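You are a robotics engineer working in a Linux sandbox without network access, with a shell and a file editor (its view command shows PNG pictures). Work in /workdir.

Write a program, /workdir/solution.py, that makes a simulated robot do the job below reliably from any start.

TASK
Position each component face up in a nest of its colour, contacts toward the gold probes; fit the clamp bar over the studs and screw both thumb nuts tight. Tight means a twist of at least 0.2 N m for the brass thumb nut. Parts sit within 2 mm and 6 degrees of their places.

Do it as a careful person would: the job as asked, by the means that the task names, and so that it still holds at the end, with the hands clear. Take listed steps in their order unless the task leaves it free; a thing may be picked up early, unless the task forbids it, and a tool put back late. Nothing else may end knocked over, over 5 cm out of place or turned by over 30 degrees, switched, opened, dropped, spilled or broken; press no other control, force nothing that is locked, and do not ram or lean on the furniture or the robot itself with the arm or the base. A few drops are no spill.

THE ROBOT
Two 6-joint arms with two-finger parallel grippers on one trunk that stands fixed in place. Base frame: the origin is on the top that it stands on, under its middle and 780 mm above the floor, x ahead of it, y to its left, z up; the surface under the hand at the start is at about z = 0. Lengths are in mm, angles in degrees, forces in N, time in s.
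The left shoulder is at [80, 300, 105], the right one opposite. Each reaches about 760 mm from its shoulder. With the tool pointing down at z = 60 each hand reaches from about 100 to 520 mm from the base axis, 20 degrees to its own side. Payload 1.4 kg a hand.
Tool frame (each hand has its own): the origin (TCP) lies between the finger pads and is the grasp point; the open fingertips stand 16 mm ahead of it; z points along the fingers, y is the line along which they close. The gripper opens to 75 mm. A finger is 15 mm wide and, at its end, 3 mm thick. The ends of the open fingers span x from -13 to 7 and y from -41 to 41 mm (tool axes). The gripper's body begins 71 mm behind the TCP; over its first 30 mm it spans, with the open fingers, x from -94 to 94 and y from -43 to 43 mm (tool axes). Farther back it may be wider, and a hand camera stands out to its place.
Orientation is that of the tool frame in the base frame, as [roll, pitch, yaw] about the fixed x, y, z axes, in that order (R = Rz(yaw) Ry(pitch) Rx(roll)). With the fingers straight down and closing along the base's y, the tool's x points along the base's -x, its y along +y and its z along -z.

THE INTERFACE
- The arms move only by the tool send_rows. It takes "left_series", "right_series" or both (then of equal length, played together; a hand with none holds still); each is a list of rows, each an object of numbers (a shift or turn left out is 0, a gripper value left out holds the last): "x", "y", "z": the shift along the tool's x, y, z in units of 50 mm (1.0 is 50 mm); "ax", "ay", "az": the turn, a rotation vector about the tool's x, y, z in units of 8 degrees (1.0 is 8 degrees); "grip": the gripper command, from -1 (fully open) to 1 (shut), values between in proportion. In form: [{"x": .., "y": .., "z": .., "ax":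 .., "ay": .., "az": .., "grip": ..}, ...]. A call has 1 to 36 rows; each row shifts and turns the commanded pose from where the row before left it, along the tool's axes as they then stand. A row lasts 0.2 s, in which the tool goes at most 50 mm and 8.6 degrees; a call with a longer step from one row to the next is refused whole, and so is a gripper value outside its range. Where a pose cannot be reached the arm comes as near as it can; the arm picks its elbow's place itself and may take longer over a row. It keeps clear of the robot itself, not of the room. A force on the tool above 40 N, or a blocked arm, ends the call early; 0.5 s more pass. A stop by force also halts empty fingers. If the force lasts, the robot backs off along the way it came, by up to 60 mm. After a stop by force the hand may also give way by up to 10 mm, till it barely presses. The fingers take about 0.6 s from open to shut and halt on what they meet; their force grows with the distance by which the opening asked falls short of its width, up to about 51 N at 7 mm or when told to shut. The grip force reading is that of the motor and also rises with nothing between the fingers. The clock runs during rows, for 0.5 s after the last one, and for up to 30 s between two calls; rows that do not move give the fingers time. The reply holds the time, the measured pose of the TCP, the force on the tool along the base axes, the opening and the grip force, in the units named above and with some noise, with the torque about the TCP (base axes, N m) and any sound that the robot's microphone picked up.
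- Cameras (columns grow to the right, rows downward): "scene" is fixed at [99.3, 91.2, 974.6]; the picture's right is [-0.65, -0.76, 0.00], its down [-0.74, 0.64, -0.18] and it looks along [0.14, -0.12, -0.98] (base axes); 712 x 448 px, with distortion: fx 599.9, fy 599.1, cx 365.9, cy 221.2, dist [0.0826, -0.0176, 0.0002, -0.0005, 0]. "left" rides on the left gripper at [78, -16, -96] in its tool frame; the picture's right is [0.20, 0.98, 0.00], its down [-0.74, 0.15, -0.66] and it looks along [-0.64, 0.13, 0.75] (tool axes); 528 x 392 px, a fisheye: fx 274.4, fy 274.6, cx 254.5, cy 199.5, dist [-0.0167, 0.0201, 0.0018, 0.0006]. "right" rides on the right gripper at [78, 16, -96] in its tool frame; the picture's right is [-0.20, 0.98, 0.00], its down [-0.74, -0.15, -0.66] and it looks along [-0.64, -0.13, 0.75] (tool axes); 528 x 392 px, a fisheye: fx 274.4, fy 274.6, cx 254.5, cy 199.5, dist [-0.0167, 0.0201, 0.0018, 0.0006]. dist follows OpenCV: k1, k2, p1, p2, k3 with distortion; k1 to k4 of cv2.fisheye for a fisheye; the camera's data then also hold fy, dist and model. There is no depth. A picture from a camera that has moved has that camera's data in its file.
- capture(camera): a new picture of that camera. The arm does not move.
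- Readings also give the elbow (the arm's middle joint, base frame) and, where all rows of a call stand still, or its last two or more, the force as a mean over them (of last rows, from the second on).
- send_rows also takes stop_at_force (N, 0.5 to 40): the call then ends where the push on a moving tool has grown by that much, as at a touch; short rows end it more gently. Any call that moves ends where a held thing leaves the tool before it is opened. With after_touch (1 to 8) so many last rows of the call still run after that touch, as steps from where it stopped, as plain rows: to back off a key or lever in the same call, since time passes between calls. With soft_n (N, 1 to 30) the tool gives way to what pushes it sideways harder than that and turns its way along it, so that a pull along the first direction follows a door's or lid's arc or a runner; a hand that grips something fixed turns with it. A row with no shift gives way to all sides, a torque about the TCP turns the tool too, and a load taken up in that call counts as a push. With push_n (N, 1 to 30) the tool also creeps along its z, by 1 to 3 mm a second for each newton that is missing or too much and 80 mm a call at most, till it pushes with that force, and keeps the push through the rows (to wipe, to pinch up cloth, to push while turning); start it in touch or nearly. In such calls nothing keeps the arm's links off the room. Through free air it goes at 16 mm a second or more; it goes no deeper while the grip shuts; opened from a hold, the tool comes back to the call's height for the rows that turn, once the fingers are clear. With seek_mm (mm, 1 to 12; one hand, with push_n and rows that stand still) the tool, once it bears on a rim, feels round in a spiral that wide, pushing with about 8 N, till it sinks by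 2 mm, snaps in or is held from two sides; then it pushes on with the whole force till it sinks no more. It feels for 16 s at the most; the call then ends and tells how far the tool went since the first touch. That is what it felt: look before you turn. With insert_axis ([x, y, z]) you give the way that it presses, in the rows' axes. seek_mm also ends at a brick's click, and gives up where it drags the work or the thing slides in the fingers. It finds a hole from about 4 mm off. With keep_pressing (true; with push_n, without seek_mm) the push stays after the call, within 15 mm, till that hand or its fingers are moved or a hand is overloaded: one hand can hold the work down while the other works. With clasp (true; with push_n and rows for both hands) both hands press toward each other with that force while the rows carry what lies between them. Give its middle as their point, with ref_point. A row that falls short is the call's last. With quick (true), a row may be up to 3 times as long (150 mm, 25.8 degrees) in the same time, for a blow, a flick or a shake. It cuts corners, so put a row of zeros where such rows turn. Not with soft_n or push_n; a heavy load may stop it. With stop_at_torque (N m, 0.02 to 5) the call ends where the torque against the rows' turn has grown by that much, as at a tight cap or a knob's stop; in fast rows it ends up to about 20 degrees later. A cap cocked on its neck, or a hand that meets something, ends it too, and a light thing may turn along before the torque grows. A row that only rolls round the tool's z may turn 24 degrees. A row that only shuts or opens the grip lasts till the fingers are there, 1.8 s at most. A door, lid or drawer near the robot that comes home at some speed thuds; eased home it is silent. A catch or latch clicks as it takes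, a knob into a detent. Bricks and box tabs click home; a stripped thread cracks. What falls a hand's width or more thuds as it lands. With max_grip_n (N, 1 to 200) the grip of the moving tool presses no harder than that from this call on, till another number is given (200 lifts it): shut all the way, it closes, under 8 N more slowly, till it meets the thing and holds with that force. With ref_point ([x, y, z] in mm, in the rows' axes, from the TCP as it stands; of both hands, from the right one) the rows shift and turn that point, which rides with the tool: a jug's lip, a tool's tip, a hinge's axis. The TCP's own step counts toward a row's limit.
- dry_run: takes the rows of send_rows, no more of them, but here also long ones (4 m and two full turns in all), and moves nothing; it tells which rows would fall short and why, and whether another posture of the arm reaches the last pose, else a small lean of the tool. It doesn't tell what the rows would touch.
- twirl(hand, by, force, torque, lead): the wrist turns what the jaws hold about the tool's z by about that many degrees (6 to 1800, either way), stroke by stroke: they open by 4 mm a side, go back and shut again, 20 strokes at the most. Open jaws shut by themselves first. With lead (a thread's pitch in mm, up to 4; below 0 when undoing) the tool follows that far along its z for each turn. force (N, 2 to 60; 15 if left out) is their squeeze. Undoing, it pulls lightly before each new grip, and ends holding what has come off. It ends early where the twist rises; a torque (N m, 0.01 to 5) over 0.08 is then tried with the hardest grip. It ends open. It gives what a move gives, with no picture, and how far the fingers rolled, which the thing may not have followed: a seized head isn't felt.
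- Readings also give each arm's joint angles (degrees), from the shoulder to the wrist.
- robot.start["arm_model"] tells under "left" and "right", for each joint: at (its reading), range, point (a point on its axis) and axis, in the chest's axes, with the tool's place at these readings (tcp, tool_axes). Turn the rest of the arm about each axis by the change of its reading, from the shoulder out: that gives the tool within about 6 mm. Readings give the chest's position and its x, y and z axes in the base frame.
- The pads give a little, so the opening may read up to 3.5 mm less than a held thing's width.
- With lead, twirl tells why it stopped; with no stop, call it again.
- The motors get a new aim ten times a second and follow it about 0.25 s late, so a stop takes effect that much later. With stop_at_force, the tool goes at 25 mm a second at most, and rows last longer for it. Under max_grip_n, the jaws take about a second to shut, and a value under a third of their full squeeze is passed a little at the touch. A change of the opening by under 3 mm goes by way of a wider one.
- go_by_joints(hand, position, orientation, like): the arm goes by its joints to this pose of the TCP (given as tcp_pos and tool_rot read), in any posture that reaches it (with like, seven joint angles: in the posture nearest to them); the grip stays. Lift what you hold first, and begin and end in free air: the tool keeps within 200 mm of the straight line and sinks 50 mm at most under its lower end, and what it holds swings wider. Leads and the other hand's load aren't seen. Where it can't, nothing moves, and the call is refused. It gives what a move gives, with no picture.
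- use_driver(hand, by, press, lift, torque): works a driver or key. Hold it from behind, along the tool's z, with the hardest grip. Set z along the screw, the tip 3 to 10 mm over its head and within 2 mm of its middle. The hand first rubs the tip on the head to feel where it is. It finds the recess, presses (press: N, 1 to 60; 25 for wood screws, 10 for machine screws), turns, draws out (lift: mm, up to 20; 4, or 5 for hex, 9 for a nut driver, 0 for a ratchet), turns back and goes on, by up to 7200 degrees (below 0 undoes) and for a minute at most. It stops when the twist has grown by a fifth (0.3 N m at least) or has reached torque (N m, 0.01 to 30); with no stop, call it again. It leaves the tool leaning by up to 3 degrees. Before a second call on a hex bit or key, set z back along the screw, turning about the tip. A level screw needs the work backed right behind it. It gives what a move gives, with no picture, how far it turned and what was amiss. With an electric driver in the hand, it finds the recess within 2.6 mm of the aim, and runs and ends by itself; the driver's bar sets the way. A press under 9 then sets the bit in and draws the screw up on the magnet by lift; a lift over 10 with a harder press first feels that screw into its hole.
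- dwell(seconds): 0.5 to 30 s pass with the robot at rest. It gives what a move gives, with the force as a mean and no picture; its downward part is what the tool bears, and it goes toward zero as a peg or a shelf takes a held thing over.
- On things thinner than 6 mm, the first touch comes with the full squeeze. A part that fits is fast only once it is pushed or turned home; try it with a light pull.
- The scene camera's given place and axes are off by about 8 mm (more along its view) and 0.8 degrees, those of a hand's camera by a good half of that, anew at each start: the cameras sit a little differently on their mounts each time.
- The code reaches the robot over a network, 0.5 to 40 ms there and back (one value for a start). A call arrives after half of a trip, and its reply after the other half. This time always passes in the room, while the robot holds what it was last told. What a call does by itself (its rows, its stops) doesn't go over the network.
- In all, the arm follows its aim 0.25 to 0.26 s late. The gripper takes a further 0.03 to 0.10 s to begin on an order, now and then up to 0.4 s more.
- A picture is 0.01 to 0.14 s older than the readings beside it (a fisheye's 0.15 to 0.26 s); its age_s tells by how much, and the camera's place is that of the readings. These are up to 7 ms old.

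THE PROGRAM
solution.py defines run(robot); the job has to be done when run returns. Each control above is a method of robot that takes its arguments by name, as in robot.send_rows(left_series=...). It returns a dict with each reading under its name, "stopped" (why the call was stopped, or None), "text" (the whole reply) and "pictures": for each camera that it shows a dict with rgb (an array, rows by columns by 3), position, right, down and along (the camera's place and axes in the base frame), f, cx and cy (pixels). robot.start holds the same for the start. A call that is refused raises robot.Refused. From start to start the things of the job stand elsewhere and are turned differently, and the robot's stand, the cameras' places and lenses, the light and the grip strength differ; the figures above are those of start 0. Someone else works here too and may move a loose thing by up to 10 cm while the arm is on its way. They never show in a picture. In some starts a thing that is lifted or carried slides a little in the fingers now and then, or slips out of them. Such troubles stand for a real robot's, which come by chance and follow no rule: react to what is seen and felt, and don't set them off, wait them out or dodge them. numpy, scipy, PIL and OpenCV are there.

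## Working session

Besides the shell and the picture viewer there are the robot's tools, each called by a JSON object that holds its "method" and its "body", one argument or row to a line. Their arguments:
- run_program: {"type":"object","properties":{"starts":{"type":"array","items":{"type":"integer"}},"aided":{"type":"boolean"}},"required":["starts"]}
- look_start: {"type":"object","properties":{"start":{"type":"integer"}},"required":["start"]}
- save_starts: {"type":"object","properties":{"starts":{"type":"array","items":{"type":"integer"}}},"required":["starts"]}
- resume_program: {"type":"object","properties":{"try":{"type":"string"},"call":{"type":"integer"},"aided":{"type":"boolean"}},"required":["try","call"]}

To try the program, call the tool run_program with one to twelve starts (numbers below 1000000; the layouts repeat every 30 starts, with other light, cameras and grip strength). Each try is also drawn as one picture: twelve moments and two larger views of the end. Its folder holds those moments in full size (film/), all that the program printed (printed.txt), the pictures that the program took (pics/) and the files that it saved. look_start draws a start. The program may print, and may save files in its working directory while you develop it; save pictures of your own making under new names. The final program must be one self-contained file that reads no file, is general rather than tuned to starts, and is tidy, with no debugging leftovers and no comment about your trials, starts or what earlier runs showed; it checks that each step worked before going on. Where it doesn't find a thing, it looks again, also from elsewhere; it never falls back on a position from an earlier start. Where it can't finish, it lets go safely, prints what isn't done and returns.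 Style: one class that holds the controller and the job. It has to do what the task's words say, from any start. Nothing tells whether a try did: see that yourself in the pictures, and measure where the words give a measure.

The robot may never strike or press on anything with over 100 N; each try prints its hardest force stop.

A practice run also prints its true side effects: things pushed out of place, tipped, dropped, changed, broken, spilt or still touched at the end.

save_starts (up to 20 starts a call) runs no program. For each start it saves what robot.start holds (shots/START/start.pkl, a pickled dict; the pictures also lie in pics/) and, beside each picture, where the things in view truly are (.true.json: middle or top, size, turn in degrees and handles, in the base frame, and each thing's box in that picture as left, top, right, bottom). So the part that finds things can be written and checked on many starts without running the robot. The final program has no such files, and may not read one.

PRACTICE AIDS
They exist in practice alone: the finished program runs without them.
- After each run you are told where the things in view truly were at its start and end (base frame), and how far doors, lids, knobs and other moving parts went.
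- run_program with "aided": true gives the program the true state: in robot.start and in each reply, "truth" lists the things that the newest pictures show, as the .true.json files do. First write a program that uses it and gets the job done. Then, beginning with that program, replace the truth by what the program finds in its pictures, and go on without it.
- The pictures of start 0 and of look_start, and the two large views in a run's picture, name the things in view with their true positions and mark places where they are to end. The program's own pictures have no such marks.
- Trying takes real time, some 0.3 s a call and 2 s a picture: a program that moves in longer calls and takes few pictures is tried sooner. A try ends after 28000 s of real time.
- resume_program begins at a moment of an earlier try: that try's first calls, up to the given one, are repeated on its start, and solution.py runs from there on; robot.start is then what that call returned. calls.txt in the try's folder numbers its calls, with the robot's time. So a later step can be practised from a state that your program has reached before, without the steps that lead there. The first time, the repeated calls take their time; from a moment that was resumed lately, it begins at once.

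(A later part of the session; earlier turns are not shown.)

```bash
                        not finishes or any(reach_margin(each.arm, pose(z=20) @ spot @ each.grasp.tool) > 12
                                            for each in finishes)):
                    choices.append((margin, spot))
            for _, spot in sorted(choices, key=lambda pair: -pair[0]):
                if self.can_go(self.resting_tool(part, spot)):
                    yield spot
                    break

    # ---- handling

    def pick(self, part, grasp, opening):
        """Close in on a part under the camera's guidance and grip it."""
        self.travel(part.pose @ grasp, opening=opening)
        above = SIZE[part.kind][2] - GRIP_HEIGHT[part.kind]
        for height in (above + 16, above + 2, 0.0):
            view = self.look()
            found, quality = fit_part(view, part.kind, part.pose, [4, 4, 1.5, 1, 1, 3])
            log("  pick", height, unpose(found), round(quality, 2), unpose(inv(found @ grasp) @ self.tool()))  # dev
            if quality < SURE[part.kind]:
                raise Trouble("it is no longer where it was seen")
            part.pose = at_rest(view, part.kind, found)
            if not self.nudge(part.pose @ grasp @ pose(z=-height), stride=20.0):
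                raise Trouble("the hand did not get to it")
        self.settle(part.pose @ grasp, [1.5, 2.0, 1.0, 2, 2, 2])
        part.in_hand = inv(grasp)
        part.in_hand[:3, 3] = (inv(self.tool()) @ part.pose)[:3, 3] * [1, 0, 1]
        self.jaws(0.0, max_grip_n=25 if part.kind == "component" else 200)
        log("  width", self.read("gripper_width"), self.read("finger_force"))  # dev
        self.held = part
        self.scene = masked(self.scene, [apply(part.pose, corners(SIZE[part.kind] + [6, 6, 0]))])
        self.check_hold()

    def check_hold(self):
        if not -4.0 < self.read("gripper_width") - 2 * SIZE[self.held.kind][1] < 8.0:
            self.release(13.0)
            raise Trouble("it is not in the fingers")

    def watch(self):
        """See how the part sits in the hand, and give the fixture's pose in the same picture."""
        self.check_hold()
        part, tool, view = self.held, self.tool(), self.look()
        expected = tool @ part.in_hand
        found, quality = fit_part(view, part.kind, expected, [3, 0.5, 3, 0.5, 6, 0.5])
        if quality < SURE[part.kind] + 0.05:
            found, quality = max((fit_part(view, part.kind, expected @ pose(x, 0, -2, ry=tilt), [3, 1, 3, 2, 6, 2])
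                                  for x in (-8, -4, 0, 4, 8) for tilt in (-10, 0, 10)), key=lambda pair: pair[1])
        slide = unpose(inv(expected) @ found)
        if part.kind == "component" and np.all(np.abs(slide) < [2.5, 2.5, 2.2, 5, 5, 5]):
            found, quality = fit_part(view, part.kind, expected, [2, 0.5, 0.1, 0.02, 0.02, 0.2])
        log("   in hand", slide, unpose(inv(expected) @ found), round(quality, 3), self.read("gripper_width"))  # dev
        if quality < SURE[part.kind] - 0.1:
            raise Trouble("it has shifted in the fingers")
        part.in_hand = inv(tool) @ found
        return self.seen_fixture(view)

    def release(self, gap):
        part, self.held = self.held, None
        part.pose = self.tool() @ part.in_hand
        self.jaws(max(2 * SIZE[part.kind][1], self.read("gripper_width")) + gap)

    def put_down(self, part, finishes=()):
        """Set the part in the hand down on a bare spot of the table."""
        self.rise()
        for spot in self.free_spots(part, finishes):
            log("  spot", unpose(spot))  # dev
            tool = self.resting_tool(part, spot)
            arrived = self.travel(tool)
            self.check_hold()
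            view = masked(self.look(), [apply(self.tool() @ part.in_hand, corners(SIZE[part.kind]))], 10)
            spots = pixels(view, self.footprint(part, spot))
            shown = sample(cv2.erode(view.free, np.ones((15, 15))), spots)
            blocked = np.mean(shown > sample(bare_mask(view, self.ground), spots))
            log("  blocked", blocked)  # dev
            if arrived and blocked < 0.03:
                self.move(pose(z=10) @ tool, stride=20.0)
                self.nudge(pose(z=-2) @ tool, stride=4.0)
                self.release(13.0)
                self.move(self.tool() @ pose(z=-15))
                return
        raise Trouble("there is no room to put it down")

    def fetch(self, part):
        """Get a part into a hand in a grasp that suits its place, by way of the table if need be."""
        for _ in range(ATTEMPTS):
            pick = self.plan(part, self.find(part))
            if pick.arm is not self.arm:
                self.use(pick.arm)
                if not self.can_go(part.pose @ pick.grasp.tool):
                    continue
            symmetric = part.kind != "component"
            spin = pose(rz=pick.grasp.yaw * symmetric)
            part.pose = part.pose @ spin
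            self.pick(part, inv(spin) @ pick.grasp.tool, pick.grasp.opening)
            if pick.finish:
                part.place = pick.finish.place @ pose(rz=pick.finish.grasp.yaw * symmetric)
                return
            self.put_down(part, pick.finishes)
        raise Trouble("no grasp was found that suits its place")

    # ---- fitting

    def insert(self, part):
        """Lower the part in the hand into its place, trying again while it catches on the rim."""
        entry, fixture = ENTRY[part.kind], self.fixture

        def goal(above):
            return fixture @ pose(z=above) @ part.place @ inv(part.in_hand)

        def height():
            log("    at", unpose(inv(fixture @ part.place) @ self.tool() @ part.in_hand), self.read("ft_force"))  # dev
            return (inv(fixture @ part.place) @ self.tool() @ part.in_hand)[2, 3]

        self.travel(goal(entry + 10))
        fixture = self.watch()
        for _ in range(4):
            if _: log("  RETRY insert")  # dev
            if 180 - tilt_of(goal(0)) > MOST_LEAN or not self.move(goal(entry + 10), stride=20.0):
                raise Trouble("it sits too far askew in the fingers")
            for above in (6.0, 3.5, 1.5):
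                if above > 3:
                    fixture = self.watch()
                self.nudge(goal(entry + above))
                height()  # dev
            for stage in STAGES[part.kind]:
                self.nudge(goal(stage - 4), stride=4.0)
                for radius in (2.0, 3.5):
                    if height() > stage:
                        log("  WIGGLE", radius)  # dev
                        self.play([self.arm.command @ pose(*point) for point in [*circle(6) * radius, UP * 0]])
                fixture = self.watch()
                if height() > stage + 1:
                    break
            else:
                return
        raise Trouble("it does not go into its place")

    def shows_in_place(self, view, part, above=0.0):
        """Whether a view shows a part in its place, or up to so far above it."""
        place = self.seen_fixture(view) @ part.place
        found, quality = fit_part(view, part.kind, place @ pose(z=above / 2), [1, 1, 1 + above / 3, 3, 3, 3])
        miss = unpose(inv(place @ pose(z=above / 2)) @ found)
        log("  check", part.name, miss, round(quality, 2))  # dev
        return quality > SURE[part.kind] and np.all(np.abs(miss) < [2, 2, 2.5 + above / 2, 4.5, 4.5, 5])

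    def confirm(self, part, view):
        """Check a fitted part, from elsewhere too if this view leaves a doubt; else count it as loose."""
        above = STAGES["nut"][-1] * (part.kind == "nut")
        spot = (self.fixture @ part.place)[:3, 3]
        views = itertools.chain([view], (self.look_down_on(spot, turn) for turn in (-40, 40)))
        if not any(self.shows_in_place(each, part, above) for each in views):
            self.fitted = [other for other in self.fitted if other is not part]
            raise Trouble(f"the {part.name} does not sit in its place")

    def fit(self, part):
        """Bring a part to its place and let go of it."""
        if any(other is part for other in self.fitted):
            return
        log("FIT", part.name)  # dev
        self.fetch(part)
        self.insert(part)
        self.release(9.0)
        self.fitted.append(part)
        self.move(pose(z=20) @ self.tool(), stride=10.0)
        self.confirm(part, self.look())

    def check_all(self, parts):
        """See that these parts are all still in their places, and put back what is not."""
        for part in parts:
            self.fit(part)
        view = self.look_down_on(self.fixture[:3, 3])
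        for part in parts:
            self.confirm(part, view)

    # ---- screwing

    def stroke_yaws(self, nut):
        """Put the better arm to work on a nut, and give the tool's yaws along one stroke of it."""
        stud = (self.fixture @ nut.place)[:3, 3]

        def tool(yaw, above=0.0):
            return pointing_down(*stud + (GRIP_HEIGHT["nut"] + TIP + above) * UP, yaw)

        def in_reach(arm):
            return longest_run(bearing(arm, stud) + np.arange(96, -97, -8), lambda yaw: min(
                reach_margin(arm, tool(yaw, above)) for above in (0, 25)) > 2)

        self.use(max(self.arms, key=lambda arm: len(in_reach(arm)) * (2 if arm is self.arm else 1)))
        self.rise()
        yaws = longest_run(in_reach(self.arm), lambda yaw: self.can_go(tool(yaw, -3)))
        log("  yaws", self.arm.hand, np.array(yaws)[[0, -1]] - bearing(self.arm, stud))  # dev
        if len(yaws) < 5:
            raise Trouble("no hand has room to turn it")
        return yaws

    def twist(self, last_yaw):
        """Turn the gripped nut on in small steps while it resists. Gives the greatest twist it held."""
        start, twists = self.tool(), [0.0]
        room = (yaw_of(start @ pose(ry=180)) - last_yaw + 20) % 360 - 20
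        for angle in np.arange(3, min(room, 75), 3):
            self.move(start @ pose(rz=angle))
            twists.append(self.read("ft_torque")[2])
            if min(twists[-2:]) > FIRM or (len(twists) > 4 and max(twists[-4:]) < SNUG / 2):
                break
        log("  twist", twists)  # dev
        return np.minimum(twists, np.roll(twists, 1)).max()

    def tighten(self, nut):
        """Run a nut down its stud, stroke by stroke, and twist it tight on the bar."""
        self.fit(nut)
        yaws, opening = self.stroke_yaws(nut), 2 * SIZE["nut"][1] + 12
        seat, gap, holds = self.fixture @ nut.place, STAGES["nut"][-1] - 3, []

        def tool(yaw, above):
            return pointing_down(*seat[:3, 3] + (gap + GRIP_HEIGHT["nut"] + TIP + above) * UP, yaw)

        def sweep(way, above, **options):
            return self.play([nominal_pose(self.arm, tool(yaw, above)) for yaw in way], **options)

        self.travel(tool(yaws[0], 14), opening=opening)
        self.move(tool(yaws[0], 14))
        for _ in range(int(12 * 360 / (yaws[0] - yaws[-1]))):
            view = self.look()
            seat = self.seen_fixture(view) @ nut.place
            found, quality = fit_part(view, "nut", seat @ pose(z=gap), [0.03, 0.03, 3, 0.02, 0.02, 0.02])
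            gap = float(np.clip((inv(seat) @ found)[2, 3], 0, STAGES["nut"][-1]))
            log("  gap", (inv(seat) @ found)[:3, 3], round(quality, 2), unpose(inv(self.tool()) @ found)[:3])  # dev
            if quality < SURE["nut"] - 0.15:
                self.confirm(nut, view)
                raise Trouble("it was lost from view")
            if holds and (holds[-1] > FIRM or len(holds) > 1):
                if gap > 2.5:
                    raise Trouble("it is stiff before it meets the bar")
                return
            now = yaw_of(self.tool() @ pose(ry=180))
            sweep(yaws[np.argmin(np.abs(wrap(yaws - now)))::-1], 0.5)
            self.jaws(0.0, max_grip_n=200)
            if not sweep(yaws, -3.0, stop_at_torque=SNUG) or self.read("ft_torque")[2] > SNUG:
                held = self.twist(yaws[-1])
                holds += [held] * int(held > TIGHT)
            log("   turned", self.read("ft_force"), self.read("ft_torque"), self.read("gripper_width"))  # dev
            self.play([read_pose(self.reading, self.arm.hand)], opening=opening)
        raise Trouble("it does not come tight")

    # ---- the whole job

    def recover(self):
        """After trouble: see how things stand now, with nothing left in the hand."""
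        if not self.held and self.read("gripper_width") < 30:
            self.jaws(36.0)
        self.look_at_scene()
        if self.held:
            self.put_down(self.held)

    def attempt(self, title, step, *arguments):
        """Do a step, and again after any trouble. Tells whether it worked."""
        for count in range(ATTEMPTS):
            try:
                if count:
                    self.recover()
                step(*arguments)
                mark(self, "s%d" % self.robot.n)  # dev
                return True
            except (Trouble, self.robot.Refused) as trouble:
                print(f"{title}: {trouble}")
                log("TROUBLE", title, trouble)  # dev
        return False

    def steps(self):
        """The steps of the job in their order: a title, a method and its arguments."""
        def part(kind, name, places, colour=None):
            return Record(kind=kind, name=name, colour=colour, places=places, pose=None)

        nests = [pose(x, y, NEST_FLOOR, rz=90 * np.sign(y)) for x, y in NESTS]
        components = [part("component", f"{colour} component",
                           [nest for nest, own in zip(nests, self.colours) if own == colour], colour)
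                      for colour in self.colours]
        steps = [(f"seating a {each.name}", self.fit, each) for each in components]
        steps.append(("checking the components", self.check_all, components))
        steps.append(("fitting the clamp bar", self.fit, part("bar", "clamp bar", [pose(z=COLLAR_TOP)])))
        studs = [pose(x, 0, COLLAR_TOP + SIZE["bar"][2]) for x in (-STUD_X, STUD_X)]
        return steps + [("tightening a thumb nut", self.tighten, part("nut", "thumb nut", studs)) for _ in studs]

    def run(self):
        if not self.attempt("finding the fixture", self.look_at_scene):
            print("Not done: the whole job.")
            return
        steps = self.steps()
        while steps and self.attempt(*steps[0]):
            steps.pop(0)
        self.attempt("clearing the hands", self.recover)
        print("Not done: " + ", ".join(step[0] for step in steps) + "." if steps else "Done.")


def run(robot):
    Job(robot).run()
EOF
python3 - <<'EOF'
p='/workdir/src/c_arm.py';s=open(p).read()
s=s.replace('''def forward(''','''def distance(arm, point):
    return norm(point[:2] - arm.points[0, :2])


def forward(''',1)
s=s.replace('''def reach_margin(arm, goal):
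    return inverse(arm, nominal_pose(arm, goal))[1]''','''def reach_margin(arm, goal):
    """How many degrees the joints have to spare with the tool at a true pose."""
    return inverse(arm, nominal_pose(arm, goal))[1] if distance(arm, goal[:3, 3]) < 620 else -90.0''')
open(p,'w').write(s)
p='/workdir/dev/harness.py';s=open(p).read()
s=s.replace("    lib.log=log\n","    lib.log=log;lib.mark=checkpoint\n")
s=s.replace("d={k:v for k,v in vars(job).items() if k!='robot'}","d={k:v for k,v in vars(job).items() if k!='robot' and (k!='scene' or name=='cal')}")
open(p,'w').write(s)
EOF
cat > dev/full.py <<'EOF'
import sys
sys.path.insert(0,'/workdir/dev')
from harness import *
def run(robot): harness(robot,lib.run)
EOF
cat > dev/build.py <<'EOF'
import glob,sys
s=''.join(l for f in sorted(glob.glob('/workdir/src/[a-z]_*.py')) for l in open(f) if not l.rstrip().endswith('# dev'))
compile(s,'solution.py','exec');open(sys.argv[1] if len(sys.argv)>1 else '/workdir/solution.py','w').write(s)
print(len(s.split('\n')),'lines; longest',max(map(len,s.split('\n'))))
EOF
python3 dev/build.py dev/built.py; cp dev/full.py solution.py; df -h /workdir | tail -1; nproc; free -g | head -2
```

```text
1384 lines; longest 117
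/dev/vda        252G  2.0G   80G   3% /
2
               total        used        free      shared  buff/cache   available
Mem:               3           0           3           0           0           3
```

{"method": "run_program", "body": {
  "starts": [3,4,6],
  "aided": true
}}

```text
start 3: the program ran to its end; ended at 805 s after 636 calls; force stops 0; side effects: none; picture: runs/018_start3/film.png
truly, at the start (base frame, mm): test fixture middle [220.0, 100.0, 28.0], turned 0.0 degrees; red component middle [162.0, 288.0, 7.0], turned -66.0 degrees; blue component middle [197.0, 468.0, 3.0], turned -108.0 degrees; yellow component middle [200.0, 359.0, 7.0], turned -122.0 degrees; blue component middle [240.0, 273.0, 7.0], turned 49.0 degrees; yellow component middle [288.0, 263.0, 7.0], turned 106.0 degrees; red component middle [245.0, 316.0, 7.0], turned -84.0 degrees; clamp bar middle [340.0, 348.0, 9.0], turned -90.0 degrees; brass thumb nut middle [216.0, 189.0, 9.0], turned -174.0 degrees; brass thumb nut middle [348.0, 209.0, 9.0], turned -35.0 degrees; air hose middle [389.0, -333.0, 82.0]; finished component middle [394.0, -306.0, 27.0], turned -91.0 degrees; finished component middle [351.0, -307.0, 27.0], turned -90.0 degrees; finished component middle [351.0, -274.0, 27.0], turned -91.0 degrees; finished component middle [394.0, -240.0, 27.0], turned -88.0 degrees; raw component middle [418.0, 237.0, 7.0], turned -83.0 degrees
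truly, at the end (base frame, mm): test fixture middle [220.0, 100.0, 28.0], turned 0.0 degrees; red component middle [178.0, 77.0, 29.0], turned -179.0 degrees; blue component middle [221.0, 78.0, 29.0], turned -180.0 degrees; blue component middle [178.0, 122.0, 29.0], turned 0.0 degrees; yellow component middle [220.0, 123.0, 29.0], turned 0.0 degrees; clamp bar middle [221.0, 100.0, 38.0], turned -180.0 degrees; brass thumb nut middle [144.0, 100.0, 51.0], turned 95.0 degrees; brass thumb nut middle [202.0, 195.0, 9.0], turned -22.0 degrees; hex key middle [175.0, -440.0, 3.0], turned -75.0 degrees; parts mat middle [250.0, 348.0, 2.0], turned -90.0 degrees; pliers middle [167.0, -631.0, 8.0], turned -86.0 degrees; raw component middle [418.0, 185.0, 7.0], turned -89.0 degrees; raw component middle [418.0, 237.0, 7.0], turned -83.0 degrees; raw component middle [418.0, 133.0, 7.0], turned -83.0 degrees; pressure knob middle [300.0, -630.0, 112.0], turned to 200.0 degrees (shut 0.0, open 280.0); batch card middle [185.0, -35.0, 0.0], turned -87.0 degrees
truly, parts that move: first near bristle tuft turns from 0 (shut) to 50 (open) degrees: 0 at the start, 0 to 0 on the way, 0 at the end; first near bristle tips slides from 0 (shut) to 28 (open) mm: -0 at the start, -0 to -0 on the way, -0 at the end; first left bristle tuft turns from 0 (shut) to 50 (open) degrees: 0 at the start, 0 to 0 on the way, 0 at the end; pressure knob turns from 0 (shut) to 280 (open) degrees: 200 at the start, 200 to 200 on the way, 200 at the end; parts scale tare button slides from 0 (shut) to 2 (open) mm: -0 at the start, -0 to -0 on the way, -0 at the end; first left bristle tips slides from 0 (shut) to 28 (open) mm: -0 at the start, -0 to -0 on the way, -0 at the end
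seating a red component: it is no longer where it was seen
tightening a thumb nut: the fixture is not where it was
tightening a thumb nut: the fixture is not where it was
tightening a thumb nut: the fixture is not where it was
tightening a thumb nut: the fixture is not where it was
tightening a thumb nut: the fixture is not where it was
tightening a thumb nut: it has shifted in the fingers
Not done: tightening a thumb nut.

start 4: the program ran to its end; ended at 699 s after 516 calls; force stops 2, the hardest at 47 N; side effects: none; picture: runs/018_start4/film.png
truly, at the start (base frame, mm): test fixture middle [345.0, -103.0, 28.0], turned 92.0 degrees; red component middle [222.0, 182.0, 7.0], turned 116.0 degrees; blue component middle [214.0, 348.0, 3.0], turned -134.0 degrees; yellow component middle [361.0, 49.0, 3.0], turned 23.0 degrees; blue component middle [272.0, 140.0, 7.0], turned -102.0 degrees; yellow component middle [253.0, 257.0, 7.0], turned -146.0 degrees; red component middle [308.0, 40.0, 3.0], turned -100.0 degrees; clamp bar middle [390.0, 198.0, 9.0], turned -90.0 degrees; brass thumb nut middle [306.0, 261.0, 13.0], turned -65.0 degrees; brass thumb nut middle [343.0, 207.0, 13.0], turned 88.0 degrees; finished component middle [401.0, -325.0, 27.0], turned -90.0 degrees; finished component middle [358.0, -325.0, 27.0], turned -89.0 degrees; finished component middle [444.0, -324.0, 27.0], turned -90.0 degrees; finished component middle [401.0, -358.0, 27.0], turned -89.0 degrees; good bin middle [360.0, 360.0, 30.0], turned -88.0 degrees; finished component middle [444.0, -357.0, 27.0], turned -89.0 degrees
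truly, at the end (base frame, mm): test fixture middle [345.0, -103.0, 28.0], turned 92.0 degrees; red component middle [370.0, -144.0, 29.0], turned -87.0 degrees; blue component middle [367.0, -102.0, 29.0], turned -88.0 degrees; yellow component middle [366.0, -60.0, 29.0], turned -87.0 degrees; blue component middle [325.0, -145.0, 29.0], turned 93.0 degrees; yellow component middle [323.0, -104.0, 29.0], turned 92.0 degrees; red component middle [321.0, -62.0, 29.0], turned 92.0 degrees; clamp bar middle [346.0, -103.0, 38.0], turned 92.0 degrees; brass thumb nut middle [342.0, -27.0, 57.0], turned 96.0 degrees; brass thumb nut middle [343.0, 207.0, 13.0], turned 88.0 degrees; hex key middle [225.0, -590.0, 3.0], turned -75.0 degrees; finished component middle [315.0, -391.0, 10.0], turned -89.0 degrees; upper front blister tray middle [337.0, -391.0, 26.0], turned -90.0 degrees; reject bin middle [360.0, 490.0, 30.0], turned -90.0 degrees; blister tray middle [337.0, -391.0, 9.0], turned -90.0 degrees; finished component middle [358.0, -391.0, 27.0], turned -88.0 degrees
truly, parts that move: second near bristle tuft turns from 0 (shut) to 50 (open) degrees: -0 at the start, -6.9 to 0.1 on the way, -0.1 at the end; first near bristle tuft turns from 0 (shut) to 50 (open) degrees: 0 at the start, -20.8 to 6.8 on the way, -12.4 at the end; first near bristle tips slides from 0 (shut) to 28 (open) mm: -0 at the start, -0 to 11.2 on the way, 8.8 at the end; first left bristle tuft turns from 0 (shut) to 50 (open) degrees: 0 at the start, -0.1 to 0.1 on the way, 0.1 at the end; first left bristle tips slides from 0 (shut) to 28 (open) mm: -0 at the start, -0 to -0 on the way, -0 at the end; second near bristle tips slides from 0 (shut) to 28 (open) mm: -0 at the start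, -0 to 13.2 on the way, -0 at the end; parts scale tare button slides from 0 (shut) to 2 (open) mm: -0 at the start, -0 to -0 on the way, -0 at the end; near nipper jaw turns from 0 (shut) to 7 (open) degrees: 7 at the start, 7 to 7 on the way, 7 at the end
seating a yellow component: it is no longer where it was seen
seating a yellow component: the yellow component does not sit in its place
tightening a thumb nut: the thumb nut does not sit in its place
tightening a thumb nut: it is no longer where it was seen
tightening a thumb nut: it lies where no hand can take it
tightening a thumb nut: it lies where no hand can take it
tightening a thumb nut: it lies where no hand can take it
tightening a thumb nut: it lies where no hand can take it
Not done: tightening a thumb nut, tightening a thumb nut.

start 6: the program ran to its end; ended at 535 s after 554 calls; force stops 0; side effects: none; picture: runs/018_start6/film.png
truly, at the start (base frame, mm): test fixture middle [223.0, 34.0, 28.0], turned 23.0 degrees; red component middle [223.0, 159.0, 7.0], turned 107.0 degrees; blue component middle [225.0, 291.0, 7.0], turned 6.0 degrees; yellow component middle [242.0, 345.0, 7.0], turned -102.0 degrees; blue component middle [271.0, 169.0, 7.0], turned 28.0 degrees; yellow component middle [221.0, 394.0, 3.0], turned 85.0 degrees; red component middle [219.0, 204.0, 7.0], turned 91.0 degrees; clamp bar middle [390.0, 248.0, 9.0], turned -90.0 degrees; brass thumb nut middle [318.0, 322.0, 13.0], turned 176.0 degrees; brass thumb nut middle [341.0, 145.0, 11.0], turned 97.0 degrees; finished component middle [401.0, -308.0, 27.0], turned -89.0 degrees; finished component middle [401.0, -275.0, 27.0], turned -90.0 degrees; finished component middle [358.0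, -275.0, 27.0], turned -89.0 degrees; finished component middle [444.0, -307.0, 27.0], turned -89.0 degrees; finished component middle [444.0, -274.0, 27.0], turned -90.0 degrees; finished component middle [358.0, -341.0, 27.0], turned -88.0 degrees
truly, at the end (base frame, mm): test fixture middle [223.0, 34.0, 28.0], turned 23.0 degrees; red component middle [193.0, -3.0, 29.0], turned -157.0 degrees; blue component middle [231.0, 14.0, 29.0], turned -157.0 degrees; yellow component middle [270.0, 30.0, 29.0], turned -157.0 degrees; blue component middle [175.0, 39.0, 29.0], turned 23.0 degrees; yellow component middle [214.0, 55.0, 29.0], turned 23.0 degrees; red component middle [252.0, 72.0, 29.0], turned 23.0 degrees; clamp bar middle [224.0, 34.0, 38.0], turned -157.0 degrees; brass thumb nut middle [318.0, 322.0, 13.0], turned 176.0 degrees; brass thumb nut middle [341.0, 145.0, 11.0], turned 97.0 degrees; hex key middle [225.0, -540.0, 3.0], turned -75.0 degrees; pliers middle [217.0, -731.0, 8.0], turned -86.0 degrees; reject bin middle [360.0, 540.0, 30.0], turned -90.0 degrees; finished component middle [315.0, -341.0, 10.0], turned -89.0 degrees; upper front blister tray middle [337.0, -341.0, 26.0], turned -90.0 degrees; blister tray middle [337.0, -341.0, 9.0], turned -90.0 degrees
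truly, parts that move: first near bristle tuft turns from 0 (shut) to 50 (open) degrees: 0 at the start, 0 to 0 on the way, 0 at the end; parts scale tare button slides from 0 (shut) to 2 (open) mm: -0 at the start, -0 to -0 on the way, -0 at the end
seating a blue component: the blue component does not sit in its place
seating a yellow component: it is not in the fingers
seating a red component: it does not go into its place
tightening a thumb nut: it is no longer where it was seen
tightening a thumb nut: it is no longer where it was seen
tightening a thumb nut: it is no longer where it was seen
tightening a thumb nut: it is no longer where it was seen
tightening a thumb nut: it is no longer where it was seen
tightening a thumb nut: it is no longer where it was seen
Not done: tightening a thumb nut, tightening a thumb nut.
```

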